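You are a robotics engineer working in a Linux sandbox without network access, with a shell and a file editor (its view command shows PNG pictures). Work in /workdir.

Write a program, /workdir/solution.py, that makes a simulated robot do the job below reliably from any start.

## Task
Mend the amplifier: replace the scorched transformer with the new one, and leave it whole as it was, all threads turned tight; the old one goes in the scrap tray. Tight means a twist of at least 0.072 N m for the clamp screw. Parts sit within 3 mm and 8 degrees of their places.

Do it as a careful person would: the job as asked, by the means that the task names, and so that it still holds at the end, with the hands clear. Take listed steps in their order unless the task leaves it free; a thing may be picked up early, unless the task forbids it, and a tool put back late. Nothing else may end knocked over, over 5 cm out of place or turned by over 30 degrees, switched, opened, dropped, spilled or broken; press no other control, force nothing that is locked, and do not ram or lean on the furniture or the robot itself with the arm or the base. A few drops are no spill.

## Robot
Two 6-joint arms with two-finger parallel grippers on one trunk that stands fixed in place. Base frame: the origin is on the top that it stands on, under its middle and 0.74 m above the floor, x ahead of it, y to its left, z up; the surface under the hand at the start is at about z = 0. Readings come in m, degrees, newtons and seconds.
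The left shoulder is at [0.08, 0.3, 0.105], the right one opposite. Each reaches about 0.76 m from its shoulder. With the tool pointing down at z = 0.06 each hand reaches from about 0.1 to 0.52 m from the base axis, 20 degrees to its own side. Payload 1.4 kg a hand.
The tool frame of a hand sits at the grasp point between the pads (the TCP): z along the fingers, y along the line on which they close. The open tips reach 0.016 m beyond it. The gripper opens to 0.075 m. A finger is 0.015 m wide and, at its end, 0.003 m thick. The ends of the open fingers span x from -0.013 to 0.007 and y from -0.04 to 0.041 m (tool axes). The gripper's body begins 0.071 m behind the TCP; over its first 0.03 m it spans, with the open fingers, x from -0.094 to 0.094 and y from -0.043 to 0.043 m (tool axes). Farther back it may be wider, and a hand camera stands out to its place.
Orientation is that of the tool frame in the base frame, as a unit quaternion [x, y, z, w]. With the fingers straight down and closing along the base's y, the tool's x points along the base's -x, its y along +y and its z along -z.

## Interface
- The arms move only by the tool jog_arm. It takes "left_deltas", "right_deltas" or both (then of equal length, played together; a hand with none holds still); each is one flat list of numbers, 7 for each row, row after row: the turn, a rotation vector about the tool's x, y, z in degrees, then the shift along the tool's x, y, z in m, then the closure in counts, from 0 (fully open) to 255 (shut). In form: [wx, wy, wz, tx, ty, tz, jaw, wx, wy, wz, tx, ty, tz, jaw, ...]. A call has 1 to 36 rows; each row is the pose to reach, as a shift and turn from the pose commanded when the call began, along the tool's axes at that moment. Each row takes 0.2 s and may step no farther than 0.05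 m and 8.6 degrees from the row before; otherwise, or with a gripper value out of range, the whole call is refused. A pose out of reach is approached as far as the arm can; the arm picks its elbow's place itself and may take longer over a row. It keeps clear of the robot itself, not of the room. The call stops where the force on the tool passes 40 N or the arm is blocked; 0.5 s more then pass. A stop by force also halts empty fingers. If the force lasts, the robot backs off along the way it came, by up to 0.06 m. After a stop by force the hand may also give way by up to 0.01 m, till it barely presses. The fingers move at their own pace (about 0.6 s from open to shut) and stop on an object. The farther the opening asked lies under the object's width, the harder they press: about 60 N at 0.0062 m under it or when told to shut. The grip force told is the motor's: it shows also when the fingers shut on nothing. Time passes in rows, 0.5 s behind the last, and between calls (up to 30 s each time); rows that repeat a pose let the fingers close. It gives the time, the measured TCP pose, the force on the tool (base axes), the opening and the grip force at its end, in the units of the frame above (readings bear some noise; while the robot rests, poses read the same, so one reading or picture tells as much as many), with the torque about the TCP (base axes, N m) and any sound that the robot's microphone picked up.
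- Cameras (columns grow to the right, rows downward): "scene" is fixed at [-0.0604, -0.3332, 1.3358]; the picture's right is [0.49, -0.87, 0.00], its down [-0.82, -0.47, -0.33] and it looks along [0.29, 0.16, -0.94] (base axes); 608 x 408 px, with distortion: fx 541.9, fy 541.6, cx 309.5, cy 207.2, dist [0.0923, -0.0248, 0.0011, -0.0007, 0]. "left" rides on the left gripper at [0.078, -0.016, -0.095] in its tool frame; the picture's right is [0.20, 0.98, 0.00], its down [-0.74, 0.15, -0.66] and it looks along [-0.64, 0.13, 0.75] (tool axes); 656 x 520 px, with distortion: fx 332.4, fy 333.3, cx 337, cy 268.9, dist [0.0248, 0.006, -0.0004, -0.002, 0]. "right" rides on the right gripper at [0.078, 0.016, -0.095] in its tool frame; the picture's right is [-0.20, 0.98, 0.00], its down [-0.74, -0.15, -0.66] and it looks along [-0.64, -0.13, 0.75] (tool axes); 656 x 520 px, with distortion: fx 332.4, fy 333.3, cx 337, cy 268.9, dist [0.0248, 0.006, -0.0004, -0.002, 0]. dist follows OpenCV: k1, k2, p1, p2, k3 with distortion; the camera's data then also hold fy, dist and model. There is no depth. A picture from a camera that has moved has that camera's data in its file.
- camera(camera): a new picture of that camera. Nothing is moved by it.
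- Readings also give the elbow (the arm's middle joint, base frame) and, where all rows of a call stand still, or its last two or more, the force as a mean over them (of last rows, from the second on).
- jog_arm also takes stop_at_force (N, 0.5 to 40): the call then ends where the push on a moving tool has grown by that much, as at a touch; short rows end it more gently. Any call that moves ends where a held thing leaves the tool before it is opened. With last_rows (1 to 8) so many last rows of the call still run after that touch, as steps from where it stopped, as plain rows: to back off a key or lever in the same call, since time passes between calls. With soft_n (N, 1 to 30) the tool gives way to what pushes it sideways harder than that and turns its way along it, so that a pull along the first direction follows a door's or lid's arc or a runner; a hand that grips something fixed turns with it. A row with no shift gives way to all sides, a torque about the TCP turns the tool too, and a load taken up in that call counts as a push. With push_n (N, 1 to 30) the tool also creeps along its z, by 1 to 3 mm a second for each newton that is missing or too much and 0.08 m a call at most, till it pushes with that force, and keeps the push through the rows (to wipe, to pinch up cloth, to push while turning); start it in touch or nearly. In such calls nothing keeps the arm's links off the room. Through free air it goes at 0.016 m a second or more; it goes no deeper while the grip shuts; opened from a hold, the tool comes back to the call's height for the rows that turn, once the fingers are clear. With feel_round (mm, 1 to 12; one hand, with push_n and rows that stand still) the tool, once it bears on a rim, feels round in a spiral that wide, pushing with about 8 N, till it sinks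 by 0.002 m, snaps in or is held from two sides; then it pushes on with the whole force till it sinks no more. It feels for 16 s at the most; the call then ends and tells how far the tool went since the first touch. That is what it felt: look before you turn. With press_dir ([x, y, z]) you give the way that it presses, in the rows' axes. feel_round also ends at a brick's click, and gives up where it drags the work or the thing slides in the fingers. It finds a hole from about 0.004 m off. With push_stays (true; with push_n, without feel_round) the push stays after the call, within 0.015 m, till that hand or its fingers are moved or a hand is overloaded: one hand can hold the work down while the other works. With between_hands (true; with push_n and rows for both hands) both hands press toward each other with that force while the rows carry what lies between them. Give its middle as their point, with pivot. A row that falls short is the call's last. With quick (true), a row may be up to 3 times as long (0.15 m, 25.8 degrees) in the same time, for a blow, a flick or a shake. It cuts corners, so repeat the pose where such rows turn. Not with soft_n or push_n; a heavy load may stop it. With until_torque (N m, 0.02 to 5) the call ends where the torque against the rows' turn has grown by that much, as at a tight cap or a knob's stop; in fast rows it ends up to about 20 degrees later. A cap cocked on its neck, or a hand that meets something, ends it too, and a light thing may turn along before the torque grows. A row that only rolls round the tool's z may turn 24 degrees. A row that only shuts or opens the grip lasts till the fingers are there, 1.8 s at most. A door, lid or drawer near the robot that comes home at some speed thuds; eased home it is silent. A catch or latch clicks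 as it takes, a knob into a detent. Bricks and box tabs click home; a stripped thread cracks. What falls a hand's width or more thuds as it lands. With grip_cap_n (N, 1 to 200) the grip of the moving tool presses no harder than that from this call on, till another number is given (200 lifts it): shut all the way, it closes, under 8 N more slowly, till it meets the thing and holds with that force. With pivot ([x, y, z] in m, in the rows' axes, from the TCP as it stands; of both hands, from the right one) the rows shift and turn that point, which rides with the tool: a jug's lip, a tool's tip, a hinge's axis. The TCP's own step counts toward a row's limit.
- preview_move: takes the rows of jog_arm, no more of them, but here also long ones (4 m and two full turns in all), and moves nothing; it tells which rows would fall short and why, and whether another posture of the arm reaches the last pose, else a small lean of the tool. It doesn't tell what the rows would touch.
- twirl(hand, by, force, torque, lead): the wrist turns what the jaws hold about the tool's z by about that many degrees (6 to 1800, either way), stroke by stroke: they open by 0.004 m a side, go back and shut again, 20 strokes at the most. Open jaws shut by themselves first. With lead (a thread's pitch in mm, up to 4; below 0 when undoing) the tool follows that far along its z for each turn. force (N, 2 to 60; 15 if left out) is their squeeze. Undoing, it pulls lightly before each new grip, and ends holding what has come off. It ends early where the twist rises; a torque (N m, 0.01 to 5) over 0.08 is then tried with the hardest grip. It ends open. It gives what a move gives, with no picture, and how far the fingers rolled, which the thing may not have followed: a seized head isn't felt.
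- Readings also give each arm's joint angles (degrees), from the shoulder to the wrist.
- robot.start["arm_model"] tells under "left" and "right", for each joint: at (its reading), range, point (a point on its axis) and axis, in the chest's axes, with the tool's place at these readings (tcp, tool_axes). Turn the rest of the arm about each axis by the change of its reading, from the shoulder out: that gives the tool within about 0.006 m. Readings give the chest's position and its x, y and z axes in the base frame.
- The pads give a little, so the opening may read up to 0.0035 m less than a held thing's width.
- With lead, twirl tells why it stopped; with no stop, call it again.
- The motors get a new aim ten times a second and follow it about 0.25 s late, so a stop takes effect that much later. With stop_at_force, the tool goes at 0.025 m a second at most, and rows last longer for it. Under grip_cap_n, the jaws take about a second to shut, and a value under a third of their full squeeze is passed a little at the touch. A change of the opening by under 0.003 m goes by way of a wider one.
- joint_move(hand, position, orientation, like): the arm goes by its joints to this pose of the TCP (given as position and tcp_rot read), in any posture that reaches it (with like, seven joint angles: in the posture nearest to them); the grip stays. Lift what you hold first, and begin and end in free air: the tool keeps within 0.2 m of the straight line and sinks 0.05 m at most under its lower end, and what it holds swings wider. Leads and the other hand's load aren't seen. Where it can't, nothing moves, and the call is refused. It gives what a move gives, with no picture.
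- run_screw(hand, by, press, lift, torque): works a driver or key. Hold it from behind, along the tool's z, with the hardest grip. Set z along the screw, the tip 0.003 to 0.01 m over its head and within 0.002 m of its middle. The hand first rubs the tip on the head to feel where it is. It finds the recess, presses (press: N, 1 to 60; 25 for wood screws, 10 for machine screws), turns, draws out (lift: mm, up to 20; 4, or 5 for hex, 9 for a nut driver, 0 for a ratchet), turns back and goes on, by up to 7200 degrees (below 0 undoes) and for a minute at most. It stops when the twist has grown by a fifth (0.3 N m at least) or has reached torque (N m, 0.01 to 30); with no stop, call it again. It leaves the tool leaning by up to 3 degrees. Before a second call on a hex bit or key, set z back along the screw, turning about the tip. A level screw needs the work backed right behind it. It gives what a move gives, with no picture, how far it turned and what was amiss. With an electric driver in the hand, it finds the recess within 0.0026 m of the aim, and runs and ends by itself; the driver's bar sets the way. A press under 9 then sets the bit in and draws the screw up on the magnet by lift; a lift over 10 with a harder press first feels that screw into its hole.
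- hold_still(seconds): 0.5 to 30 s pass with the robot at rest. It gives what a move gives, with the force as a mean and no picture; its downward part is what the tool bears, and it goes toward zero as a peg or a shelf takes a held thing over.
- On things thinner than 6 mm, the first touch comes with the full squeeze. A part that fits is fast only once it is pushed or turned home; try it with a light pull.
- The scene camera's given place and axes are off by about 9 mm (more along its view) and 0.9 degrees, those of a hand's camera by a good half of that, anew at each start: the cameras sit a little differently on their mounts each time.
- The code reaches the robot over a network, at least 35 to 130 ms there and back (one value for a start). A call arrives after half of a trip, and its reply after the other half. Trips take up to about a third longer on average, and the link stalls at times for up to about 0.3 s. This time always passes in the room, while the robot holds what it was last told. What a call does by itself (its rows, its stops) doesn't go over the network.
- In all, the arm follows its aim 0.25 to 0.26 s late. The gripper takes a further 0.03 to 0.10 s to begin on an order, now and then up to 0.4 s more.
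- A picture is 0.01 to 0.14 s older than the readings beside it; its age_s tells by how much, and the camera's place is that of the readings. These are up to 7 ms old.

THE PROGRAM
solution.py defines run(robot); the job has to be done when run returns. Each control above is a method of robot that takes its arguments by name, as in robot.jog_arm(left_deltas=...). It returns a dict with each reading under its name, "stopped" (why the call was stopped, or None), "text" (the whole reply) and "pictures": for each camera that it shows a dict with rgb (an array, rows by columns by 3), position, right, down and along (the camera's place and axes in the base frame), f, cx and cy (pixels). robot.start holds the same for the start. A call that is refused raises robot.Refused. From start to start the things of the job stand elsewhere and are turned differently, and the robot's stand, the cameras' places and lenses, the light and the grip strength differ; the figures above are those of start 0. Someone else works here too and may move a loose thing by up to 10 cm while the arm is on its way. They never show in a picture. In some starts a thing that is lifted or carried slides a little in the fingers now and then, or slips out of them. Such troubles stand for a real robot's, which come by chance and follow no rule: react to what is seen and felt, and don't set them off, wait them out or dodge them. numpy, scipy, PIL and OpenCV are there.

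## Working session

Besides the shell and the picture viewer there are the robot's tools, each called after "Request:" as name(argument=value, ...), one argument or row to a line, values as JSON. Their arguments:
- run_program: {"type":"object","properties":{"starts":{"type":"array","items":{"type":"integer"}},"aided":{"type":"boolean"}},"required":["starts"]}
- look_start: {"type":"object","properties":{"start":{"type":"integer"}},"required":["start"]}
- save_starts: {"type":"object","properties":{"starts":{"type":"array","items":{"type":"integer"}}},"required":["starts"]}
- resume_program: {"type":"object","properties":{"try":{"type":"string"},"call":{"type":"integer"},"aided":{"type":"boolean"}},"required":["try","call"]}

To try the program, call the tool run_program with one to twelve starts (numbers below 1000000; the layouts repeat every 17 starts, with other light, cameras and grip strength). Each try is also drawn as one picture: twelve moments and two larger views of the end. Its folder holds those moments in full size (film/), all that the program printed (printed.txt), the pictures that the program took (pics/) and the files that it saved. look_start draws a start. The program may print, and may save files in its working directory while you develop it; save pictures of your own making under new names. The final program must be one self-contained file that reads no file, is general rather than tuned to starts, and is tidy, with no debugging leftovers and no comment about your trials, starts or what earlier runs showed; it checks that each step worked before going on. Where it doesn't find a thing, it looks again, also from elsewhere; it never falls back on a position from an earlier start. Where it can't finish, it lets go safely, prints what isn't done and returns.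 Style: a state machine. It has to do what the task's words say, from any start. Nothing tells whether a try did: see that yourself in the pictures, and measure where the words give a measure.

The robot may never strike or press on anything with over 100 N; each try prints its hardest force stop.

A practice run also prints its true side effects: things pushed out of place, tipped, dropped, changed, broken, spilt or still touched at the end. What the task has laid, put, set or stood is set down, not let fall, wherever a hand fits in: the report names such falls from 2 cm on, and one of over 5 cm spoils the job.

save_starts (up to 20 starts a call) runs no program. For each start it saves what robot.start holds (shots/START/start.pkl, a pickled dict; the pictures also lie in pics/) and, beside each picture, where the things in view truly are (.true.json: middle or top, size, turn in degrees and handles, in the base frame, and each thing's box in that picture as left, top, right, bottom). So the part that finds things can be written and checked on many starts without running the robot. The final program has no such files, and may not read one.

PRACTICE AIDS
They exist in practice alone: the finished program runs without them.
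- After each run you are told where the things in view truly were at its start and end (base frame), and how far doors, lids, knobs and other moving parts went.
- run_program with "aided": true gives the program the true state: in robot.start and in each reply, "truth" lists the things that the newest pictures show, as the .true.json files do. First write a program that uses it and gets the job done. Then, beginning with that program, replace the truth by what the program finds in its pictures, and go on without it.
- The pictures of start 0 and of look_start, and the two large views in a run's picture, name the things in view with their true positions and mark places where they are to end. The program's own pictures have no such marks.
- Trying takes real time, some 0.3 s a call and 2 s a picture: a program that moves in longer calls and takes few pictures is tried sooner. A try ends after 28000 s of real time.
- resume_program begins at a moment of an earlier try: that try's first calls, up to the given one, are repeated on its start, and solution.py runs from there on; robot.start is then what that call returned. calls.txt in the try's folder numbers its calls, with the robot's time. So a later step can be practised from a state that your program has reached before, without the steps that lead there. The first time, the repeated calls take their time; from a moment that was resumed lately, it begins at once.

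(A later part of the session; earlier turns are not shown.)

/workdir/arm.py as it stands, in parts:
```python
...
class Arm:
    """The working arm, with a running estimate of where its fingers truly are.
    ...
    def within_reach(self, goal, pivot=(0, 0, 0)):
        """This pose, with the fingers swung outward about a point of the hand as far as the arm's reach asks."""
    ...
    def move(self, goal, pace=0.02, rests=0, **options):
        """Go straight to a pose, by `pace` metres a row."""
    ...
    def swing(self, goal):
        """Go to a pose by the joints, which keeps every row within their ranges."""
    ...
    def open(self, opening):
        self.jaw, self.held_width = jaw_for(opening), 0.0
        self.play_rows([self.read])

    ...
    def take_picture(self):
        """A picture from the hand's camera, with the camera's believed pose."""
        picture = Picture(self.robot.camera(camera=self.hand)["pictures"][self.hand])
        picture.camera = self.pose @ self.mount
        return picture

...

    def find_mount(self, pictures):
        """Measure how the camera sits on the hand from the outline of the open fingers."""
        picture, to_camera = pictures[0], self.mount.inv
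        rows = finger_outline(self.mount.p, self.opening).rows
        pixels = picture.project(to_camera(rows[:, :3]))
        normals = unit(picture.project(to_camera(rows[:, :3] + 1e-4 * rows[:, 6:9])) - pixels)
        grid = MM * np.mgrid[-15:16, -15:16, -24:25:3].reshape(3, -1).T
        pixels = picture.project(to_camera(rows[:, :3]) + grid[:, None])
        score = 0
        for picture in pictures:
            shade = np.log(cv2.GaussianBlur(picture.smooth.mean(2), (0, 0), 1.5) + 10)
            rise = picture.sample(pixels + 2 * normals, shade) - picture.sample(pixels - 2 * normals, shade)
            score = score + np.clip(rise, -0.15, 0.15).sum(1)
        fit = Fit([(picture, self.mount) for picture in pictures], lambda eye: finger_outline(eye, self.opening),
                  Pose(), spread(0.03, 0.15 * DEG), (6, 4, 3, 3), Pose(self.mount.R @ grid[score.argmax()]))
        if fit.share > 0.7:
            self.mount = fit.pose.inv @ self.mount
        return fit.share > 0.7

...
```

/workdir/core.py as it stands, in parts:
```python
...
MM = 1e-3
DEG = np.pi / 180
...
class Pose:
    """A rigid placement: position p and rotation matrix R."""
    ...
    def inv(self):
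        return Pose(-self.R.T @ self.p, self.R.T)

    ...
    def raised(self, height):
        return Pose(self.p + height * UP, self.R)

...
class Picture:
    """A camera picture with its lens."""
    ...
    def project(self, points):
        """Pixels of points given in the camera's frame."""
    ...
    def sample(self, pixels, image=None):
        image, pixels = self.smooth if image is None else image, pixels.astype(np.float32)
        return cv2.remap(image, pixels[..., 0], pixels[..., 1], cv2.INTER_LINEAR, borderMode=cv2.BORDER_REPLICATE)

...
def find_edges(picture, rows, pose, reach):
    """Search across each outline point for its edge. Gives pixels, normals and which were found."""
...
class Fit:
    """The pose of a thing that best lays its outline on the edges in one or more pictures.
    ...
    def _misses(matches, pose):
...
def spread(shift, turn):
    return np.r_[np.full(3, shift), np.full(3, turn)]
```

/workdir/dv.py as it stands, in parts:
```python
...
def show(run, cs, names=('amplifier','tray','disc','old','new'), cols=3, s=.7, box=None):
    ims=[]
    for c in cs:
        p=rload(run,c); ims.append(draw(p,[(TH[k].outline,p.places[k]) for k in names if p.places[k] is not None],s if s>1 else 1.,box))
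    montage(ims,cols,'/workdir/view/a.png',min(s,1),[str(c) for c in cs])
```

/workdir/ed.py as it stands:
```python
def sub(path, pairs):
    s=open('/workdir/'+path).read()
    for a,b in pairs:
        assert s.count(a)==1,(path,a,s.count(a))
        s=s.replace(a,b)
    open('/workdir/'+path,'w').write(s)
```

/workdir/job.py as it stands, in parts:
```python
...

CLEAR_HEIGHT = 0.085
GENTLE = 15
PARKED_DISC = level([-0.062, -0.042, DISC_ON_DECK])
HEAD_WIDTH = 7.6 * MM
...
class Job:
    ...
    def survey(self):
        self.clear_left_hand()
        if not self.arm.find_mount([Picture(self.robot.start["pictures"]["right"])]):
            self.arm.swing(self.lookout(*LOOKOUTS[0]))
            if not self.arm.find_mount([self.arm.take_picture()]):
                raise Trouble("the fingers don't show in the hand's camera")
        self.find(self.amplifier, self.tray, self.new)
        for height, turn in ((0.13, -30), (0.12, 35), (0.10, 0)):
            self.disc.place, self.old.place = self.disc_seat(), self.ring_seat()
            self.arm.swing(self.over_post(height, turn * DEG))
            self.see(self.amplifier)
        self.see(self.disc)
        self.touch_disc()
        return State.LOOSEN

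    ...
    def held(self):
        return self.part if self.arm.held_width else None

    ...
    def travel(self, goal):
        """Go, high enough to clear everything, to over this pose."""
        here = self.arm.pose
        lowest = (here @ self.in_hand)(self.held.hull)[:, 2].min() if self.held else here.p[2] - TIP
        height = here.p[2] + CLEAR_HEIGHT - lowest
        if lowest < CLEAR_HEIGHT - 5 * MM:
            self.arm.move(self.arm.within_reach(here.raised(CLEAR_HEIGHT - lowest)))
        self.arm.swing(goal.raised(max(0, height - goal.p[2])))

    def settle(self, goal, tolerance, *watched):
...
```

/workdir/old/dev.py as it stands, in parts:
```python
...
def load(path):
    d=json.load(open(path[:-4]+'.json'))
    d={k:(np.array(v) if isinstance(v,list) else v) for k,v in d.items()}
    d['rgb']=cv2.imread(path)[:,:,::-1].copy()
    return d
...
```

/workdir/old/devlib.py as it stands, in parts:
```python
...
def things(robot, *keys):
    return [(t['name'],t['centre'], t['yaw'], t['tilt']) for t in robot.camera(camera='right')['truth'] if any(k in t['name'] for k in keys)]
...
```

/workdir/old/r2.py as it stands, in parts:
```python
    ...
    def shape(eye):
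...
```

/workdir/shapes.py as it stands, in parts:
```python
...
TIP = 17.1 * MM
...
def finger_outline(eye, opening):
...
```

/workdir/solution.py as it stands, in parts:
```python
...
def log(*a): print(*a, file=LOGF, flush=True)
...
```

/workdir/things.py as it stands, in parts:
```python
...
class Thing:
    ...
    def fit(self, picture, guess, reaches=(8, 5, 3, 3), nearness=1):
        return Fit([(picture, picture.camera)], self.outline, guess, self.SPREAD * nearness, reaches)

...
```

```bash
cd /workdir && cat core.py shapes.py
```

```text
"""Replace the amplifier's scorched transformer, with the right arm and its hand camera.

The fingers undo the clamp screw, lay the clamp disc aside with the screw still in it, swap the
transformers, put the disc back and turn the screw tight. Everything is found by laying its outline
on the edges in a picture; the amplifier also serves as the gauge for the arm's own errors.
"""

from copy import copy
from enum import Enum
from functools import partial

import cv2
import numpy as np
from scipy.spatial.transform import Rotation

MM = 1e-3
DEG = np.pi / 180
UP = np.array([0.0, 0.0, 1.0])


# --------------------------------------------------------------------------- geometry

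def rot(vector):
    return cv2.Rodrigues(np.asarray(vector, float))[0]


def rotvec(matrix):
    return Rotation.from_matrix(matrix).as_rotvec()


def unit(vector):
    return vector / (np.linalg.norm(vector, axis=-1, keepdims=True) + 1e-12)


def wrap(angle):
    return (angle + np.pi) % (2 * np.pi) - np.pi


class Pose:
    """A rigid placement: position p and rotation matrix R."""

    def __init__(self, p=(0, 0, 0), R=np.eye(3)):
        self.p, self.R = np.array(p, float), np.array(R, float)

    def __matmul__(self, other):
        return Pose(self.p + self.R @ other.p, self.R @ other.R)

    def __call__(self, points):
        return np.asarray(points, float) @ self.R.T + self.p

    @property
    def inv(self):
        return Pose(-self.R.T @ self.p, self.R.T)

    @property
    def yaw(self):
        return np.arctan2(self.R[1, 0] - self.R[0, 1], self.R[0, 0] + self.R[1, 1])

    @property
    def tilt(self):
        return np.arccos(np.clip(self.R[2, 2], -1, 1))

    def nudged(self, step):
        """Shifted by step[:3] and turned about its own origin by step[3:], in the outer axes."""
        return Pose(self.p + step[:3], rot(step[3:]) @ self.R)

    def raised(self, height):
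        return Pose(self.p + height * UP, self.R)

    def minus(self, other):
        """The step that nudges `other` onto this pose."""
        return np.r_[self.p - other.p, rotvec(self.R @ other.R.T)]


def level(position, yaw=0.0):
    return Pose(position, rot(yaw * UP))


def hand_down(position, heading, lean=0.0):
    """Fingers down and the camera looking toward `heading`; `lean` swings the fingers that way."""
    return Pose(position, rot(heading * UP) @ rot([0, -lean, 0]) @ np.diag([-1.0, 1.0, -1.0]))


def heading_of(hand):
    return np.arctan2(-hand.R[0, 1], hand.R[1, 1])


def helix(radius, top, bottom):
    """Points that wind three times round the vertical on their way down, and begin and end on it."""
    step = np.arange(1, 29)
    radii = radius * np.clip(np.minimum(step, 26 - step) / 2, 0, 1)
    return np.c_[radii * np.cos(step * np.pi / 4), radii * np.sin(step * np.pi / 4), np.linspace(top, bottom, 28)]


class Kinematics:
    """The six turning joints of an arm, from the robot's own description of them."""

    def __init__(self, start, hand):
        model = start["arm_model"][hand]
        chest = Pose(start["chest position"], np.array(start["chest axes"]).T)
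        self.joints = [i for i, (low, high) in enumerate(model["range"]) if high > low]
        self.zero = np.radians(model["at"])[self.joints]
        self.limits = np.radians(model["range"])[self.joints]
        self.points = chest(model["point"])[self.joints]
        self.axes = unit(np.array(model["axis"])[self.joints] @ chest.R.T)
        self.tool = chest @ Pose(model["tcp"], Rotation.from_matrix(np.array(model["tool_axes"]).T).as_matrix())

    def forward(self, q, jacobian=False):
        link, axes, points = Pose(), [], []
        for axis, point, angle in zip(self.axes, self.points, q - self.zero):
            axes.append(link.R @ axis)
            points.append(link(point))
            turn = rot(axis * angle)
            link = link @ Pose(point - turn @ point, turn)
        tool = link @ self.tool
        if jacobian:
            return tool, np.hstack([np.cross(axes, tool.p - np.array(points)), axes]).T
        return tool

    def bearing(self, point):
        return np.arctan2(*(np.asarray(point)[:2] - self.points[0, :2])[::-1])

    def nearest(self, goal, q):
        """Joint angles near `q` that bring the tool as close to a pose as it gets, and what is left over."""
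        for _ in range(30):
            tool, J = self.forward(q, True)
            error = goal.minus(tool)
            if np.abs(error).max() < 1e-5:
                break
            step = np.linalg.solve(J.T @ J + (1e-5 + 0.1 * error @ error) * np.eye(6), J.T @ error)
            q = q + step * min(1, 0.5 / np.abs(step).max())
        return q, np.abs(error).max()

    def inverse(self, goal):
        """Joint angles for a pose, in the elbow-up posture; None if there are none."""
        q, bearing = self.zero.copy(), self.bearing(goal.p)
        q[0] += bearing * self.axes[0, 2]
        q[5] += wrap(heading_of(goal) - bearing) * self.axes[5, 2]
        q, left_over = self.nearest(goal, q)
        return q if left_over < 1e-4 else None

    def room(self, q):
        """How far the nearest joint is from its stop; below zero where the pose is out of reach."""
        return -np.pi if q is None else min((q - self.limits[:, 0]).min(), (self.limits[:, 1] - q).min())


# --------------------------------------------------------------------------- edge fitting

class Picture:
    """A camera picture with its lens."""

    def __init__(self, data):
        self.rgb = np.asarray(data["rgb"])
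        self.smooth = cv2.GaussianBlur(self.rgb.astype(np.float32), (0, 0), 0.8)
        self.size = np.array(self.rgb.shape[1::-1])
        self.focus = np.array([data["f"], data.get("fy", data["f"])], float)
        self.centre = np.array([data["cx"], data["cy"]], float)
        self.dist = np.array(data.get("dist", np.zeros(5)), float)
        axes = np.array([data["right"], data["down"], data["along"]]).T
        self.camera = Pose(data["position"], Rotation.from_matrix(axes).as_matrix())
        self.hidden = np.zeros(self.rgb.shape[:2], np.uint8)

    def project(self, points):
        """Pixels of points given in the camera's frame."""
        depth = np.maximum(points[..., 2], 0.005)
        x, y = np.clip(points[..., 0] / depth, -2, 2), np.clip(points[..., 1] / depth, -2, 2)
        k1, k2, p1, p2, k3 = self.dist
        r2 = np.minimum(x * x + y * y, 2)
        gain = 1 + r2 * (k1 + r2 * (k2 + r2 * k3))
        bent = [x * gain + 2 * p1 * x * y + p2 * (r2 + 2 * x * x), y * gain + p1 * (r2 + 2 * y * y) + 2 * p2 * x * y]
        return np.stack(bent, -1) * self.focus + self.centre

    def rays(self, pixels):
        """Directions, in the camera's frame, in which these pixels look."""
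        K = np.array([[self.focus[0], 0, self.centre[0]], [0, self.focus[1], self.centre[1]], [0, 0, 1]])
        flat = cv2.undistortPoints(np.array(pixels, float).reshape(-1, 1, 2), K, self.dist).reshape(-1, 2)
        return unit(np.c_[flat, np.ones(len(flat))])

    def sample(self, pixels, image=None):
        image, pixels = self.smooth if image is None else image, pixels.astype(np.float32)
        return cv2.remap(image, pixels[..., 0], pixels[..., 1], cv2.INTER_LINEAR, borderMode=cv2.BORDER_REPLICATE)

    def shows(self, pixels):
        """Which pixels lie inside the picture and are not hidden."""
        column, row = np.moveaxis(np.clip(np.rint(pixels), 0, self.size - 1).astype(int), -1, 0)
        return ((pixels > 3) & (pixels < self.size - 4)).all(-1) & (self.hidden[row, column] == 0)

    def hide(self, points, margin=7):
        """Leave out of all fits what the convex hull of these points (camera's frame) covers."""
        hull = cv2.convexHull(np.rint(self.project(points)).astype(np.int32))
        cv2.fillConvexPoly(self.hidden, hull, 1)
        cv2.polylines(self.hidden, [hull], True, 1, margin)

    def without(self, hulls):
        """A copy in which these hulls (base frame) are hidden too."""
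        other = copy(self)
        other.hidden = self.hidden.copy()
        for points in map(self.camera.inv, hulls):
            if points[:, 2].min() > 0.02:
                other.hide(points)
        return other


def edge_cue(change, other_change=(0, 0, 0), by_colour=False):
    """What marks an edge: either of two changes of log colour, from its inside to its outside.

    With `by_colour` the edge is located along the first change alone, so that shadows don't shift it.
    """
    return np.r_[change, other_change, by_colour]


class Outline:
    """Points along the edges that a thing shows to an eye, in the thing's own frame.

    Each row holds a point, the edge's direction, the outward direction and the edge's cue.
    """

    def __init__(self, eye):
        self.eye = eye
        self.rows = np.zeros((0, 16))

    def add(self, points, tangents, outward, cue, rounding=0.0):
        points, tangents, outward = np.broadcast_arrays(points, tangents, outward)
        cue = np.tile(cue, (len(points), 1))
        across = unit(np.cross(tangents, points - self.eye))
        across *= np.sign((across * outward).sum(1))[:, None]
        self.rows = np.vstack([self.rows, np.hstack([points + rounding * across, tangents, across, cue])])

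    def line(self, a, b, outward, cue, count, rounding=0.0):
        a, b = np.array(a, float), np.array(b, float)
        share = (np.arange(count)[:, None] + 0.5) / count
        self.add(a + share * (b - a), unit(b - a), outward, cue, rounding)

    def circle(self, centre, radius, cue, count, rounding=0.0, keep=None):
        angle = np.arange(count) * 2 * np.pi / count
        spokes = np.c_[np.cos(angle), np.sin(angle), np.zeros(count)]
        if keep is not None:
            spokes = spokes[keep(spokes)]
        self.add(centre + radius * spokes, np.cross(UP, spokes), spokes, cue, rounding)

    def scaled(self, factor):
        self.rows[:, :3] *= factor
        return self


def find_edges(picture, rows, pose, reach):
    """Search across each outline point for its edge. Gives pixels, normals and which were found."""
    points = pose(rows[:, :3])
    pixels = picture.project(points)
    along = unit(picture.project(points + 1e-4 * rows[:, 3:6] @ pose.R.T) - pixels)
    normals = along[:, ::-1] * [-1, 1]
    normals *= np.sign(((picture.project(points + 1e-4 * rows[:, 6:9] @ pose.R.T) - pixels) * normals).sum(1))[:, None]
    steps = np.arange(-reach - 3, reach + 4.0)
    path = pixels[:, None] + steps[:, None] * normals[:, None]
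    profile = sum(picture.sample(path + k * along[:, None]) for k in (-1.5, 0, 1.5)) / 3
    change, cues = profile[:, 2:] - profile[:, :-2], rows[:, 9:15].reshape(-1, 2, 3)
    slope = np.where(rows[:, 15:] > 0, 2 * np.abs((change * unit(cues[:, :1])).sum(2)),
                     np.linalg.norm(change, axis=2))
    before, here, after = slope[:, 1:-3], slope[:, 2:-2], slope[:, 3:-1]
    logs = np.log(profile + 10)
    match = ((logs[:, 6:] - logs[:, :-6]) @ cues.swapaxes(1, 2)).max(2)
    usable = (here >= before) & (here >= after) & (here > 6) & (match > 0.5) & picture.shows(path[:, 3:-3])
    score = usable * np.sqrt(np.abs(here)) * np.minimum(match, 2) * np.exp(-0.5 * (steps[3:-3] / reach) ** 2)
    best = np.arange(len(rows)), score.argmax(1)
    bend = np.minimum(before[best] - 2 * here[best] + after[best], -1e-6)
    offset = steps[3:-3][best[1]] + np.clip(0.5 * (before[best] - after[best]) / bend, -1, 1)
    seen = (points[:, 2] > 0.02) & picture.shows(pixels)
    return pixels + offset[:, None] * normals, normals, seen & (score[best] > 0), seen


class Fit:
    """The pose of a thing that best lays its outline on the edges in one or more pictures.

    `views` pairs each picture with its camera's pose in the frame that the thing's pose is wanted in.
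    `spread` holds how far (three shifts, three turns) the guess may be off.
    """

    def __init__(self, views, shape, guess, spread, reaches=(12, 8, 5, 3, 3), start=None):
        pose, prior = start or guess, np.diag(1 / np.square(spread))
        for reach in reaches:
            matches, self.shown = [], 0
            for picture, camera in views:
                rows = shape(pose.inv(camera.p)).rows
                hits, normals, found, seen = find_edges(picture, rows, camera.inv @ pose, reach)
                matches.append((picture, camera.inv, rows[found, :3], hits[found], normals[found]))
                self.shown += seen.sum()
            for sweep in range(5):
                misses, J = self._misses(matches, pose)
                weights = 1 / (1 + (misses / max(0.6, 0.4 * reach * 0.7 ** sweep)) ** 2) ** 2
                self.information = J.T @ (J * weights[:, None])
                pull = J.T @ (weights * misses) + prior @ pose.minus(guess)
                pose = pose.nudged(-np.linalg.solve(self.information + prior, pull))
        self.pose = pose
        self.hits = int((np.abs(misses) < 1.2).sum())
        self.share = self.hits / max(self.shown, 1)

    @staticmethod
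    def _misses(matches, pose):
        misses, J = [], []
        for picture, to_camera, points, hits, normals in matches:
            arms = points @ pose.R.T
            shifted = to_camera(arms + pose.p + 1e-6 * np.vstack([np.zeros(3), np.eye(3)])[:, None])
            miss = ((picture.project(shifted) - hits) * normals).sum(2)
            gradient = (miss[1:] - miss[0]).T * 1e6
            misses.append(miss[0])
            J.append(np.hstack([gradient, np.cross(arms, gradient)]))
        return np.concatenate(misses), np.vstack(J)


def spread(shift, turn):
    return np.r_[np.full(3, shift), np.full(3, turn)]


# --------------------------------------------------------------------------- what things look like

TO_BRIGHTER = edge_cue((2.2, 2.2, 2.2))
TO_BLUE = edge_cue((-3.3, 0, 3.3))
FROM_BRASS = edge_cue((-10, 10, 0), (1.5, -1.5, 0), by_colour=True)
FROM_YELLOW = edge_cue((0, -4, 4), by_colour=True)
BOARD_TO_BRASS = edge_cue((5, -5, 0))
FROM_PALE = edge_cue((0, 0, -3.3), (0, 4, -4))
FROM_RED = edge_cue((-5, 5, 0), by_colour=True)
FROM_PLUG = edge_cue((3, 3, 0), (-3, 7.6, -4))
FROM_SCORCHED = edge_cue((3, 3, 0), (4, -4, 0))

# A finger's silhouette in the hand camera: from the far edge round the tip to the back.
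# Tool axes, with y counted outward from the gripping face.
FINGER_CORNERS = MM * np.array([
    [[-43.68, 2.08, -27.22], [-5.83, -0.26, 14.29], [5.5, 0.17, 15.56],
     [6.6, 2.67, 15.64], [6.37, 7.63, -11.23], [6.43, 18.51, -37.44]],
    [[-44.06, 1.39, -26.9], [-9.03, -0.7, 11.86], [4.72, -0.34, 16.66],
     [6.15, 2.22, 16.18], [6.27, 7.12, -11.57], [6.15, 18.12, -37.65]]])
FINGER_ROOT = MM * np.array([[-72, 0, -52], [-72, 32, -52], [8, 26, -52], [8, 0, -52]])
PALM = MM * np.array([[x, y, z] for x in (-90, 8) for y in (-70, 70) for z in (-62, -100)])
HAND_BODY = MM * np.array([[x, y, -71] for x in (-94, 94) for y in (-43, 43)] + [[-72, -69, -52], [-72, 69, -52]])
CAMERA_BODY = MM * np.array([[x, y, -72] for x in range(55, 106, 10) for y in range(-10, 41, 10)])
TIP = 17.1 * MM

# The amplifier's frame: origin on the bench under the post, x toward the socket, y toward the wall.
POST_SEEN_AT = (0.1, 0.6)
DECK = 22 * MM
DISC_TOP = 60 * MM
DISC_ON_DECK = 36 * MM
AMPLIFIER_BOXES = MM * np.array([[[-95, -77, 0], [165, 93, 22]], [[-95, 85, 0], [165, 96, 62]],
                                 [[90, -25, 0], [150, 66, 60]]])

# A transformer's frame: origin in the middle of its underside, x toward its plug.
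PLUG = np.array([[26, -9.7, 13.3], [46.6, 9.7, 21.0]])

# The tray's frame: origin on the bench under its middle.
TRAY = np.array([[-75.0, -100.0, 0.0], [75.0, 100.0, 30.0]])
TRAY_FLOOR = 4 * MM


def finger_corners(opening, corners=FINGER_CORNERS):
    return [finger * [1, side, 1] + [0, side * opening / 2, 0] for finger, side in zip(corners, (-1, 1))]


def finger_outline(eye, opening):
    outline = Outline(eye)
    for corners in finger_corners(opening):
        for a, b, count in zip(corners, corners[1:], (24, 6, 2, 14, 20)):
            across = np.cross(b - a, a - eye)
            outward = across * np.sign(across @ (a - corners.mean(0)))
            outline.line(a + 0.1 * (b - a), b - 0.1 * (b - a), outward, TO_BRIGHTER, count)
    return outline


def amplifier_outline(eye):
    """The edges of the deck, the wall, the circuit board, the socket and the capacitors' tops."""
    outline = Outline(eye / MM)
    x, y = outline.eye[:2]
    if x > -90:
        outline.line([-93.1, -72, 20.7], [-93.1, 86, 20.7], [-1, 0, 1], FROM_BRASS, 40, 1.76)
    if x < 160:
        outline.line([163.1, -72, 20.7], [163.1, 86, 20.7], [1, 0, 1], FROM_BRASS, 40, 1.76)
    if y > -72:
        outline.line([-90, -75.2, 20.7], [160, -75.2, 20.7], [0, -1, 1], FROM_BRASS, 60, 1.76)
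    if y < -82:
        outline.line([-90, -75.2, 2], [160, -75.2, 2], [0, -1, -1], FROM_BRASS, 40, 1.4)
    if y < 80:
        outline.line([-90, 91.4, 61.6], [160, 91.4, 61.6], [0, 1, 1], FROM_YELLOW, 60, 1.31)
        outline.line([-93.5, 91.4, 28], [-93.5, 91.4, 58], [-1, 0, 0], FROM_YELLOW, 8, 1.48)
        outline.line([163.5, 91.4, 28], [163.5, 91.4, 58], [1, 0, 0], FROM_YELLOW, 8, 1.48)
    for a, b, outward, count in (([70, -60], [70, 76], [-1, 0], 40), ([155, -60], [155, 76], [1, 0], 40),
                                 ([72, -62], [153, -62], [0, -1], 26), ([72, 78], [153, 78], [0, 1], 26)):
        height = 22.8 if (outline.eye[:2] - a) @ outward > 0 else 26.1
        outline.line([*a, height], [*b, height], [*outward, 0], BOARD_TO_BRASS, count)
    for a, b, outward in (([29.9, -9], [29.9, 9], [-1, 0]), ([52.2, -9], [52.2, 9], [1, 0]),
                          ([32, -11.1], [50, -11.1], [0, -1]), ([32, 11.1], [50, 11.1], [0, 1])):
        outline.line([*a, 34.1], [*b, 34.1], [*outward, 0], FROM_PALE, 12)
    for centre, radius, count in (([103, 53, 58.8], 9.4, 20), ([135, 53, 58.8], 9.4, 20),
                                  ([137, 8, 40.6], 4.6, 12), ([137, -12, 40.6], 4.6, 12)):
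        outline.circle(centre, radius, TO_BLUE, count)
    outline.rows[:, :2] -= POST_SEEN_AT
    return outline.scaled(MM)


def box_edges(low, high):
    """Each edge of a box: its ends and the normals of the two faces that meet there."""
    for along in range(3):
        for signs in ((-1, -1), (-1, 1), (1, -1), (1, 1)):
            normals = np.delete(np.eye(3), along, 0) * np.array(signs)[:, None]
            middle = (low + high) / 2 + normals.sum(0) * (high - low) / 2
            half = np.eye(3)[along] * (high - low) / 2
            yield middle - half, middle + half, normals


def tray_outline(eye):
    outline = Outline(eye / MM)
    for a, b, normals in box_edges(*TRAY):
        if a[2] == b[2] and np.prod(normals @ (outline.eye - a)) < 0:
            outline.line(a + 0.06 * (b - a), b - 0.06 * (b - a), normals.sum(0), FROM_RED, 36)
    return outline.scaled(MM)


def transformer_outline(eye, scorched):
    outline = Outline(eye / MM)
    eye, cue, radius = outline.eye, FROM_SCORCHED if scorched else FROM_RED, 29.2
    toward_eye = unit(eye * [1, 1, 0])
    for height, rounding, side in ((23.2, 6.8, 1), (5, 5, -1)):
        outline.circle([0, 0, height], radius - rounding, cue, 72, rounding,
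                       lambda spokes: side * (radius - spokes @ eye) * (eye[2] - height) > 0)
    for side in (-1, 1):
        spoke = rot(UP * side * np.arccos(min(1, radius / np.hypot(*eye[:2])))) @ toward_eye
        outline.line(radius * spoke + 5 * UP, radius * spoke + 23 * UP, spoke, cue, 6)
    if not scorched:
        outline.circle([0, 0, 29], 12.8, TO_BRIGHTER, 30, keep=lambda spokes: spokes @ toward_eye > -0.1)
    ring_rows = len(outline.rows)
    for a, b, normals in box_edges(*PLUG):
        grazing = 0.3 * (normals[:, 2] == 0) * (a[2] == b[2])
        if np.prod(normals @ unit(eye - (a + b) / 2) - grazing) < 0:
            outline.line(a, b, normals.sum(0), FROM_PLUG, int(np.linalg.norm(b - a) / 1.7), 1.2)
    points = outline.rows[:, None, :3]
    sight = points + unit(eye - points) * np.arange(0, 70, 1.5)[:, None]
    in_plug = ((sight > PLUG[0] - 3) & (sight < PLUG[1] + 3)).all(2)
    in_ring = np.hypot(np.maximum(np.hypot(sight[..., 0], sight[..., 1]) - 22, 0),
                       np.maximum(np.abs(sight[..., 2] - 14) - 9, 0)) < 8.5
    outline.rows = outline.rows[~np.vstack([in_plug[:ring_rows], in_ring[ring_rows:]]).any(1)]
    return outline.scaled(MM)


def disc_outline(eye):
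    """The clamp disc, whose frame has its origin in the middle of its top."""
    outline = Outline(eye / MM)
    outline.circle([0, 0, 0], 23.75, FROM_PALE, 64)
    return outline.scaled(MM)


def cylinder(radius, low, high):
    angles = np.arange(16) * np.pi / 8
    return MM * np.array([[radius * np.cos(a), radius * np.sin(a), z] for a in angles for z in (low, high)])
```

```bash
cd /workdir && cat devlib.py exp.py mk sec dv.py ed.py; ls runs | tail -30
```

```text
import pickle, os, json, time, sys, traceback
np.set_printoptions(precision=1, suppress=True, linewidth=220)
LOGF = open('log.txt', 'w')
def log(*a): print(*a, file=LOGF, flush=True)
SC = np.array([1e3]*3+[57.296]*3)
def P6(p): return None if p is None else np.r_[p.p*1e3, p.tilt/DEG, p.yaw/DEG]
class Spy:
    def __init__(self, robot, calls=0):
        self.r, self.calls, self.start, self.Refused, self.truth = robot, calls, robot.start, robot.Refused, None
    def __getattr__(self, name):
        def f(**kw):
            self.calls += 1
            try: r = getattr(self.r, name)(**kw)
            except self.Refused as e:
                log(self.calls, 'REFUSED', e); raise
            self.truth = r.get('truth', self.truth); self.last = r
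            if name != 'camera':
                d = kw.get('right_deltas', [0]*7); o = {k: v for k, v in kw.items() if 'deltas' not in k and k != 'press_dir'}
                log(f"  {self.calls} t{r['time_s']:.0f} rows {len(d)//7} {o or ''} F", np.array(r.get('right_mean force', r['right_ft_force'])), 'Tz', r['right_torque'][2], 'w', round(r['right_width']*1e3,1), r['right_gripper_force'], (r['stopped'] or '')[:70], *[l for l in r['text'].split('\n') if any(w in l.lower() for w in ('sound', 'click', 'thud', 'crack', 'heard'))])
            return r
        return f
def pack(v):
    if isinstance(v, Pose): return ('P', v.p, v.R)
    if isinstance(v, Thing): return ('T', v.name)
    return ('V', v)
NAMES = ('amplifier', 'tray', 'disc', 'old', 'new')
def dump(job, name):
    d = dict(calls=job.robot.calls, arm={k: pack(getattr(job.arm, k)) for k in ('state','doubt','jaw','held_width','q','play','mount')},
             job={k: pack(v) for k, v in job.__dict__.items() if k not in NAMES + ('robot', 'arm')}, places={k: pack(getattr(job, k).place) for k in NAMES},
             start={k: v for k, v in job.robot.start.items()})
    pickle.dump(d, open(name, 'wb'))
def undump(robot, path):
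    d = pickle.load(open(path, 'rb')); spy = Spy(robot, d['calls']); spy.start = d['start']; job = Job(spy)
    un = lambda v: Pose(v[1], v[2]) if v[0] == 'P' else [getattr(job, k) for k in NAMES if getattr(job, k).name == v[1]][0] if v[0] == 'T' else v[1]
    for k, v in d['arm'].items(): setattr(job.arm, k, un(v))
    for k, v in d['job'].items(): setattr(job, k, un(v))
    for k, v in d['places'].items(): getattr(job, k).place = un(v)
    job.arm.note(spy.hold_still(seconds=.5)); return job
def wrapm(cls, name, after):
    inner = getattr(cls, name)
    def f(self, *a, **k):
        r = inner(self, *a, **k); after(self, r, *a); return r
    setattr(cls, name, f)
def wrap_state(st):
    inner = getattr(Job, st.name.lower())
    def f(self):
        log('==', st.name, 'call', self.robot.calls, time.strftime('%H:%M:%S')); dump(self, f'job_{self.robot.calls}.pkl')
        if STOP_AT == st.name: return State.DONE
        try: return inner(self)
        except Trouble as e:
            log('!! TROUBLE', e, [f'{x.name}:{x.lineno}' for x in traceback.extract_tb(e.__traceback__)][1:]); raise
    setattr(Job, st.name.lower(), f)
STOP_AT = None
for st in list(State)[:-1]: wrap_state(st)
NOTES, PICS = [], []
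wrapm(Arm, 'take_picture', lambda s, r: PICS.append(r))
wrapm(Thing, 'track', lambda s, r, p, g, *a: NOTES.append(f"{s.name[:3]} {r.hits}/{r.shown} {r.pose.minus(g)*SC}" if r else s.name[:3]+' -'))
wrapm(Thing, 'search', lambda s, r, p: NOTES.append(f"SEARCH {s.name[:3]} " + (f"{r.hits}/{r.shown} {P6(r.pose)}" if r else '-')))
wrapm(Arm, 'find_mount', lambda s, r, p: log('mount', r, s.mount.p*1e3))
wrapm(Job, 'choose_grasp', lambda s, r, *a: log('grasp', r and (round(np.degrees(np.arctan2(-r.R[0,1], r.R[1,1]))), round(180-r.tilt/DEG))))
wrapm(Job, 'choose_tray_spot', lambda s, r: log('spot', P6(r), round(s.comfort(s.tray.place@r@s.in_hand.inv),2)))
wrapm(Job, 'touch_disc', lambda s, r: log('TIP', round(s.tip*1e3,2), 'offsets', s.arm.state[:6]/DEG))
wrapm(Job, 'stroke', lambda s, r, w, q: log('STROKE', round(w/DEG), r, [(t['name'][6:], t['centre'][2], t['yaw']) for t in (s.robot.truth or []) if 'clamp' in t['name']]))
def after_look(s, r, *wanted):
    p = PICS.pop(); A = s.amplifier.place or Pose()
    text = f" L{s.robot.calls} tip {(A.inv@s.arm.pose)([0,0,s.tip])*1e3} " + ' | '.join(NOTES); NOTES.clear()
    if s.held:
        text += f" HELD in {s.in_hand.p*1e3} at {P6(A.inv@s.held.place)}"
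    for th in ([s.held] if s.held else []) + [w for w in wanted if isinstance(w, Part)]:
        for t in s.robot.truth or []:
            if t['name'] == th.name: text += f" TRUE {np.array(t['centre'])*1e3} {t['tilt']} {t['yaw']}"
    log(text)
    pickle.dump(dict(focus=p.focus, centre=p.centre, dist=p.dist, hidden=cv2.imencode('.png', p.hidden)[1], cam=(p.camera.p,p.camera.R), hand=(s.arm.pose.p,s.arm.pose.R), chassis=(A.p,A.R), opening=s.arm.opening,
        places={k: pack(getattr(s, k).place) for k in NAMES}, held=s.held and s.held.name, truth=s.robot.truth, call=s.robot.calls), open(f'k{s.robot.calls:03d}.pkl','wb'))
def with_camera(self, c): self.camera = c; return self
Picture.with_camera = with_camera
wrapm(Job, 'look', after_look)
def run(robot):
    Job(Spy(robot)).run()
def run(robot):
    job = undump(robot, '/workdir/runs/024_start33/job_195.pkl'); arm = job.arm
    for h in (10, 15, 20, 25, 25, 30, 30, 35, 35, 40, 40, 45, 45, 50, 50, 60, 60):
        job.take(job.disc, job.disc_seat())
        arm.move(arm.pose.raised(5 * MM))
        arm.move(job.hand_for((job.amplifier.place @ PARKED_DISC).raised(h * MM)), pace=8 * MM)
        job.disc.place = job.amplifier.place @ PARKED_DISC
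        job.let_go(); job.look(job.disc)
        T = {t['name']: t for t in job.robot.truth}
        d, s = T['clamp disc'], T.get('clamp screw')
        log('DROP', h, d['centre'], d['tilt'], s and (s['centre'], s['tilt'], s['size']))
        if not s or s['tilt'] > 30: break
cat core.py shapes.py things.py arm.py job.py devlib.py exp.py > solution.py
#!/bin/sh
# usage: sec run_dir FROM_STATE TO_STATE
awk -v a="== $2" -v b="== $3" 'index($0,a)==1{p=1} index($0,b)==1&&p{exit} p' runs/$1/log.txt | sed "s/{'stop_at_force': 15}/s15/; s/  */ /g; s/\[ /[/g; s/ \]/]/g; s/-0\. /0 /g; s/ 0\. / 0 /g" | cut -c1-${4:-260}
import pickle, glob, os, sys
exec(open('/workdir/core.py').read()); exec(open('/workdir/shapes.py').read()); exec(open('/workdir/things.py').read())
from mont import montage
np.set_printoptions(precision=2, suppress=True, linewidth=200)
SC = np.array([1e3]*3+[57.296]*3)
def kload(f):
    d=pickle.load(open(f,'rb')); p=Picture.__new__(Picture)
    p.rgb=d['rgb'] if 'rgb' in d else cv2.imread(f[:-4]+'.png')[::-1,::-1,::-1].copy()
    p.smooth=cv2.GaussianBlur(p.rgb.astype(np.float32),(0,0),.8); p.size=np.array(p.rgb.shape[1::-1])
    p.focus,p.centre,p.dist,p.hidden=d['focus'],d['centre'],d['dist'],d['hidden']; p.camera=Pose(*d['cam']); p.hand=Pose(*d['hand']); p.chassis=Pose(*d['chassis']); p.opening=d['opening']; p.name=os.path.basename(f)[:-4]
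    return p
def draw(pic,items,s=2.,box=None):
    im=(255*(pic.rgb[:,:,::-1]/255.)**.75).astype(np.uint8)
    im=cv2.resize(im,None,fx=s,fy=s,interpolation=cv2.INTER_CUBIC)
    cs,_=cv2.findContours(pic.hidden,cv2.RETR_LIST,1); cv2.drawContours(im,[(c*s).astype(int) for c in cs],-1,(0,255,255),1)
    for shp,pose in items:
        pose=pic.camera.inv@pose
        rows=shp(pose.inv.p).rows; hit,n,ok,seen=find_edges(pic,rows,pose,3)
        uv=pic.project(pose(rows[:,:3])); ok&=np.linalg.norm(hit-uv,axis=1)<1.2
        for p,o,z in zip(uv,ok,seen):
            if z: cv2.circle(im,tuple(int(round(v*16)) for v in (p+.5)*s-.5),20,(255,0,255) if o else (255,255,0),-1,cv2.LINE_AA,4)
    im=im[::-1,::-1]
    if box: im=im[int(box[1]*s):int(box[3]*s),int(box[0]*s):int(box[2]*s)]
    return im.copy()
def dims_ba(pics,poses,make,G,free,free_pose=True,it=6,reach=(5,4,3,3,3,3),prior=3.):
    G=dict(G); poses=list(poses)
    for k in range(it):
        sh=make(G)
        if free_pose: poses=[Fit([(p,p.camera)],sh,q,spread(.02,20*DEG),(reach[k],3)).pose for p,q in zip(pics,poses)]
        A=np.eye(len(free))/prior**2; b=np.zeros(len(free)); tot=[]
        for p,q in zip(pics,poses):
            rel=p.camera.inv@q; eye=rel.inv.p; rows=sh(eye).rows
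            hit,n,ok,seen=find_edges(p,rows,rel,reach[k])
            if ok.sum()<8: continue
            m,Jp=Fit._misses([(p,p.camera.inv,rows[ok,:3],hit[ok],n[ok])],q); w=1/(1+(m/1.)**2)**2
            Jd=[]
            for f in free:
                r2=make({**G,f:G[f]+1e-5})(eye).rows
                Jd.append((Fit._misses([(p,p.camera.inv,r2[ok,:3],hit[ok],n[ok])],q)[0]-m)*1e5 if len(r2)==len(rows) else 0*m)
            Jd=np.array(Jd).T
            if free_pose:
                P=Jp@np.linalg.solve(Jp.T@(Jp*w[:,None])+np.eye(6),(Jp*w[:,None]).T); Jd=Jd-P@Jd; m=m-P@m
            A+=Jd.T@(Jd*w[:,None]); b+=Jd.T@(w*m); tot+=list(m)
        d=-np.linalg.solve(A,b)
        for f,v in zip(free,d): G[f]+=v
        print(k,len(tot),'med',np.median(np.abs(tot)).round(3))
    print({f:(round(G[f],2),round(s,2)) for f,s in zip(free,np.sqrt(np.diag(np.linalg.inv(A))))})
    return G,poses
import json
def truth(n):
    T={}
    for c in ('scene','right','left'):
        d=json.load(open(f'/workdir/shots/{n}/pics/000_{c}.true.json'))
        for t in (d if isinstance(d,list) else d['things']): T.setdefault(t['name'],t)
    return T
def layout(n):
    T={}
    for k in range(n%17,51,17):
        for a,b in truth(k).items(): T.setdefault(a,b)
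    return T
def true_poses(n):
    T=layout(n); c=T['amplifier chassis']; C=level([*c['centre'][:2],0],c['yaw']*DEG)@level([-.035,-.008,0])
    t=T.get('new transformer'); N=level(np.array(t['centre'])-.015*UP,t['yaw']*DEG)@level([-.0095,0,0]) if t else None
    t=T['scrap tray']; return C,N,level([*t['centre'][:2],0],t['yaw']*DEG),T
def rload(run, call):
    d=pickle.load(open(f'/workdir/runs/{run}/k{call:03d}.pkl','rb')); cs=calls(run); f=sorted(glob.glob(f'/workdir/runs/{run}/pics/*_right.png'))[-len(cs):][cs.index(call)][:-4]
    p=Picture.__new__(Picture); p.rgb=cv2.imread(f+'.png')[:,:,::-1].copy(); p.json=json.load(open(f+'.json'))
    p.smooth=cv2.GaussianBlur(p.rgb.astype(np.float32),(0,0),.8); p.size=np.array(p.rgb.shape[1::-1])
    p.focus,p.centre,p.dist,p.hidden=d['focus'],d['centre'],d['dist'],cv2.imdecode(d['hidden'],0); p.camera=Pose(*d['cam']); p.hand=Pose(*d['hand']); p.chassis=Pose(*d['chassis']); p.opening=d['opening']; p.name=f'{run}:{call}'
    p.places={k:Pose(v[1],v[2]) if v[0]=='P' else None for k,v in d['places'].items()}; p.held=d['held']; p.truth={t['name']:t for t in d['truth'] or []}
    return p
def calls(run): return sorted(int(os.path.basename(f)[1:-4]) for f in glob.glob(f'/workdir/runs/{run}/k*.pkl'))
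TH=dict(amplifier=Amplifier(),tray=Tray(),disc=Disc(),old=Transformer('o',True),new=Transformer('n',False))
def show(run, cs, names=('amplifier','tray','disc','old','new'), cols=3, s=.7, box=None):
    ims=[]
    for c in cs:
        p=rload(run,c); ims.append(draw(p,[(TH[k].outline,p.places[k]) for k in names if p.places[k] is not None],s if s>1 else 1.,box))
    montage(ims,cols,'/workdir/view/a.png',min(s,1),[str(c) for c in cs])
def sub(path, pairs):
    s=open('/workdir/'+path).read()
    for a,b in pairs:
        assert s.count(a)==1,(path,a,s.count(a))
        s=s.replace(a,b)
    open('/workdir/'+path,'w').write(s)
017_start1
018_start1
019_start1
020_start1
021_start1
022_start9
023_start17
023_start19
023_start20
023_start21
023_start25
023_start31
024_start22
024_start23
024_start24
024_start25
024_start27
024_start28
024_start29
024_start30
024_start32
024_start33
024_start34
024_start35
025_start32
026_start33
027_start33
028_start33
029_start33
030_start33
```

```bash
cd /workdir && echo > exp.py && python - <<'E'
from ed import sub
sub('job.py', [
("""CLEAR_HEIGHT = 0.085
""", """CLEAR_HEIGHT = 0.085
HOP_HEIGHT = 0.064
"""),
('''        """Go, high enough to clear everything, to over this pose."""
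        here = self.arm.pose
        lowest = (here @ self.in_hand)(self.held.hull)[:, 2].min() if self.held else here.p[2] - TIP
        height = here.p[2] + CLEAR_HEIGHT - lowest
        if lowest < CLEAR_HEIGHT - 5 * MM:
            self.arm.move(self.arm.within_reach(here.raised(CLEAR_HEIGHT - lowest)))
        self.arm.swing(goal.raised(max(0, height - goal.p[2])))
''', '''        """Go, high enough to clear everything, to over this pose. Near the post, the disc need only hop."""
        here = self.arm.pose
        lowest = (here @ self.in_hand)(self.held.hull)[:, 2].min() if self.held else here.p[2] - TIP
        hop = self.held is self.disc and np.linalg.norm((here.p - self.amplifier.place.p)[:2]) < 0.09
        rise = (HOP_HEIGHT if hop else CLEAR_HEIGHT) - lowest
        if rise > 3 * MM:
            self.arm.move(self.arm.within_reach(here.raised(rise)), pace=0.005 if hop else 0.02)
        self.arm.swing(goal.raised(max(0, here.p[2] + rise - goal.p[2])))
'''),
])
sub('core.py', [
('''    """The pose of a thing that best lays its outline on the edges in one or more pictures.

    `views` pairs each picture with its camera's pose in the frame that the thing's pose is wanted in.
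    `spread` holds how far (three shifts, three turns) the guess may be off.
    """

    def __init__(self, views, shape, guess, spread, reaches=(12, 8, 5, 3, 3), start=None):
        pose, prior = start or guess, np.diag(1 / np.square(spread))
        for reach in reaches:
            matches, self.shown = [], 0
            for picture, camera in views:
                rows = shape(pose.inv(camera.p)).rows
                hits, normals, found, seen = find_edges(picture, rows, camera.inv @ pose, reach)
                matches.append((picture, camera.inv, rows[found, :3], hits[found], normals[found]))
                self.shown += seen.sum()
            for sweep in range(5):
                misses, J = self._misses(matches, pose)
''', '''    """The pose of a thing that best lays its outline on the edges in a picture.

    `doubt` holds how far (three shifts, three turns) the guess may be off, and `reaches` how many pixels
    away the edges are looked for, round by round.
    """

    def __init__(self, picture, shape, guess, doubt, reaches):
        pose, prior = guess, np.diag(1 / np.square(doubt))
        for reach in reaches:
            rows = shape(pose.inv(picture.camera.p)).rows
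            hits, normals, found, seen = find_edges(picture, rows, picture.camera.inv @ pose, reach)
            for sweep in range(5):
                misses, J = self._misses(picture, pose, rows[found, :3], hits[found], normals[found])
'''),
('''        self.pose = pose
        self.hits = int((np.abs(misses) < 1.2).sum())
''', '''        self.pose, self.shown = pose, seen.sum()
        self.hits = int((np.abs(misses) < 1.2).sum())
'''),
('''    def _misses(matches, pose):
        misses, J = [], []
        for picture, to_camera, points, hits, normals in matches:
            arms = points @ pose.R.T
            shifted = to_camera(arms + pose.p + 1e-6 * np.vstack([np.zeros(3), np.eye(3)])[:, None])
            miss = ((picture.project(shifted) - hits) * normals).sum(2)
            gradient = (miss[1:] - miss[0]).T * 1e6
            misses.append(miss[0])
            J.append(np.hstack([gradient, np.cross(arms, gradient)]))
        return np.concatenate(misses), np.vstack(J)
''', '''    def _misses(picture, pose, points, hits, normals):
        """How many pixels each point lies off its edge, and how that changes with the pose."""
        arms = points @ pose.R.T
        shifted = picture.camera.inv(arms + pose.p + 1e-6 * np.vstack([np.zeros(3), np.eye(3)])[:, None])
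        misses = ((picture.project(shifted) - hits) * normals).sum(2)
        gradient = (misses[1:] - misses[0]).T * 1e6
        return misses[0], np.hstack([gradient, np.cross(arms, gradient)])
'''),
('''    """Search across each outline point for its edge. Gives pixels, normals and which were found."""''',
 '''    """Search across each outline point for its edge. Gives pixels, normals, which were found and which show."""'''),
])
sub('things.py', [
("Fit([(picture, picture.camera)], self.outline,", "Fit(picture, self.outline,"),
])
sub('arm.py', [
('''    def find_mount(self, pictures):
        """Measure how the camera sits on the hand from the outline of the open fingers."""
        picture, to_camera = pictures[0], self.mount.inv
''', '''    def find_mount(self, picture):
        """Measure how the camera sits on the hand from the outline of the open fingers."""
        picture.camera, to_camera = self.mount, self.mount.inv
'''),
('''        score = 0
        for picture in pictures:
            shade = np.log(cv2.GaussianBlur(picture.smooth.mean(2), (0, 0), 1.5) + 10)
            rise = picture.sample(pixels + 2 * normals, shade) - picture.sample(pixels - 2 * normals, shade)
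            score = score + np.clip(rise, -0.15, 0.15).sum(1)
        fit = Fit([(picture, self.mount) for picture in pictures], lambda eye: finger_outline(eye, self.opening),
                  Pose(), spread(0.03, 0.15 * DEG), (6, 4, 3, 3), Pose(self.mount.R @ grid[score.argmax()]))
''', '''        shade = np.log(cv2.GaussianBlur(picture.smooth.mean(2), (0, 0), 1.5) + 10)
        rise = picture.sample(pixels + 2 * normals, shade) - picture.sample(pixels - 2 * normals, shade)
        guess = Pose(self.mount.R @ grid[np.clip(rise, -0.15, 0.15).sum(1).argmax()])
        fit = Fit(picture, partial(finger_outline, opening=self.opening), guess, spread(0.03, 0.15 * DEG), (6, 4, 3, 3))
'''),
])
sub('job.py', [
('''find_mount([Picture(self.robot.start["pictures"]["right"])])''', '''find_mount(Picture(self.robot.start["pictures"]["right"]))'''),
('''find_mount([self.arm.take_picture()])''', '''find_mount(self.arm.take_picture())'''),
])
E
sh mk && python -c "import ast;ast.parse(open('solution.py').read())" && cat > /tmp/m.py <<'E'
import pickle
exec(open('/workdir/core.py').read()); exec(open('/workdir/shapes.py').read()); exec(open('/workdir/things.py').read()); exec(open('/workdir/arm.py').read())
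np.set_printoptions(precision=2, suppress=True)
class R: pass
for n in range(0,51,4):
    r=R(); r.start=pickle.load(open(f'/workdir/shots/{n}/start.pkl','rb')); a=Arm(r,'right'); print(n, a.find_mount(Picture(r.start['pictures']['right'])), a.mount.p*1e3)
E
python /tmp/m.py; grep -h mount runs/024_start{24,28,32}/log.txt
```

```text
0 True [ 76.71  14.76 -98.15]
4 True [ 77.57  21.45 -99.51]
8 True [ 84.61  11.53 -95.93]
12 True [ 78.41  10.5  -98.51]
16 True [ 74.76  12.69 -85.96]
20 True [ 76.5   21.3  -98.47]
24 True [ 77.79  20.73 -98.49]
28 True [ 68.32  21.05 -87.55]
32 True [ 74.12  15.27 -95.14]
36 True [  82.09   14.96 -103.61]
40 True [ 82.31  10.47 -96.71]
44 True [ 76.61  19.04 -95.98]
48 True [ 78.19  16.94 -96.4 ]
mount True [ 77.8  20.7 -98.5]
  297 t441 rows 24 {'until_torque': 0.10799999999999998} F [1.2 2.8 1.3] Tz -0.01 w 7.3 51.1 stopped in row 6 (right hand): the torque grew by the amount asked; th
  304 t448 rows 24 {'until_torque': 0.10799999999999998} F [0.2 1.7 0.9] Tz -0.08 w 7.5 51.0 stopped in row 3 (right hand): the torque grew by the amount asked; th
mount True [ 68.3  21.1 -87.5]
  302 t456 rows 24 {'until_torque': 0.10799999999999998} F [0.5 1.8 0.9] Tz -0.1 w 7.4 53.8 stopped in row 8 (right hand): the torque grew by the amount asked; th
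  313 t465 rows 24 {'until_torque': 0.10799999999999998} F [1.1 2.4 2.7] Tz -0.07 w 7.4 53.6 stopped in row 3 (right hand): the torque grew by the amount asked; th
mount True [ 74.1  15.3 -95.1]
  343 t548 rows 24 {'until_torque': 0.10799999999999998} F [-2.3 -0.9  0.6] Tz -0.07 w 7.3 52.0 stopped in row 22 (right hand): the torque grew by the amount asked; t
  352 t556 rows 24 {'until_torque': 0.10799999999999998} F [1.8 2.9 1.8] Tz -0.03 w 7.3 51.8 stopped in row 3 (right hand): the torque grew by the amount asked; th
```

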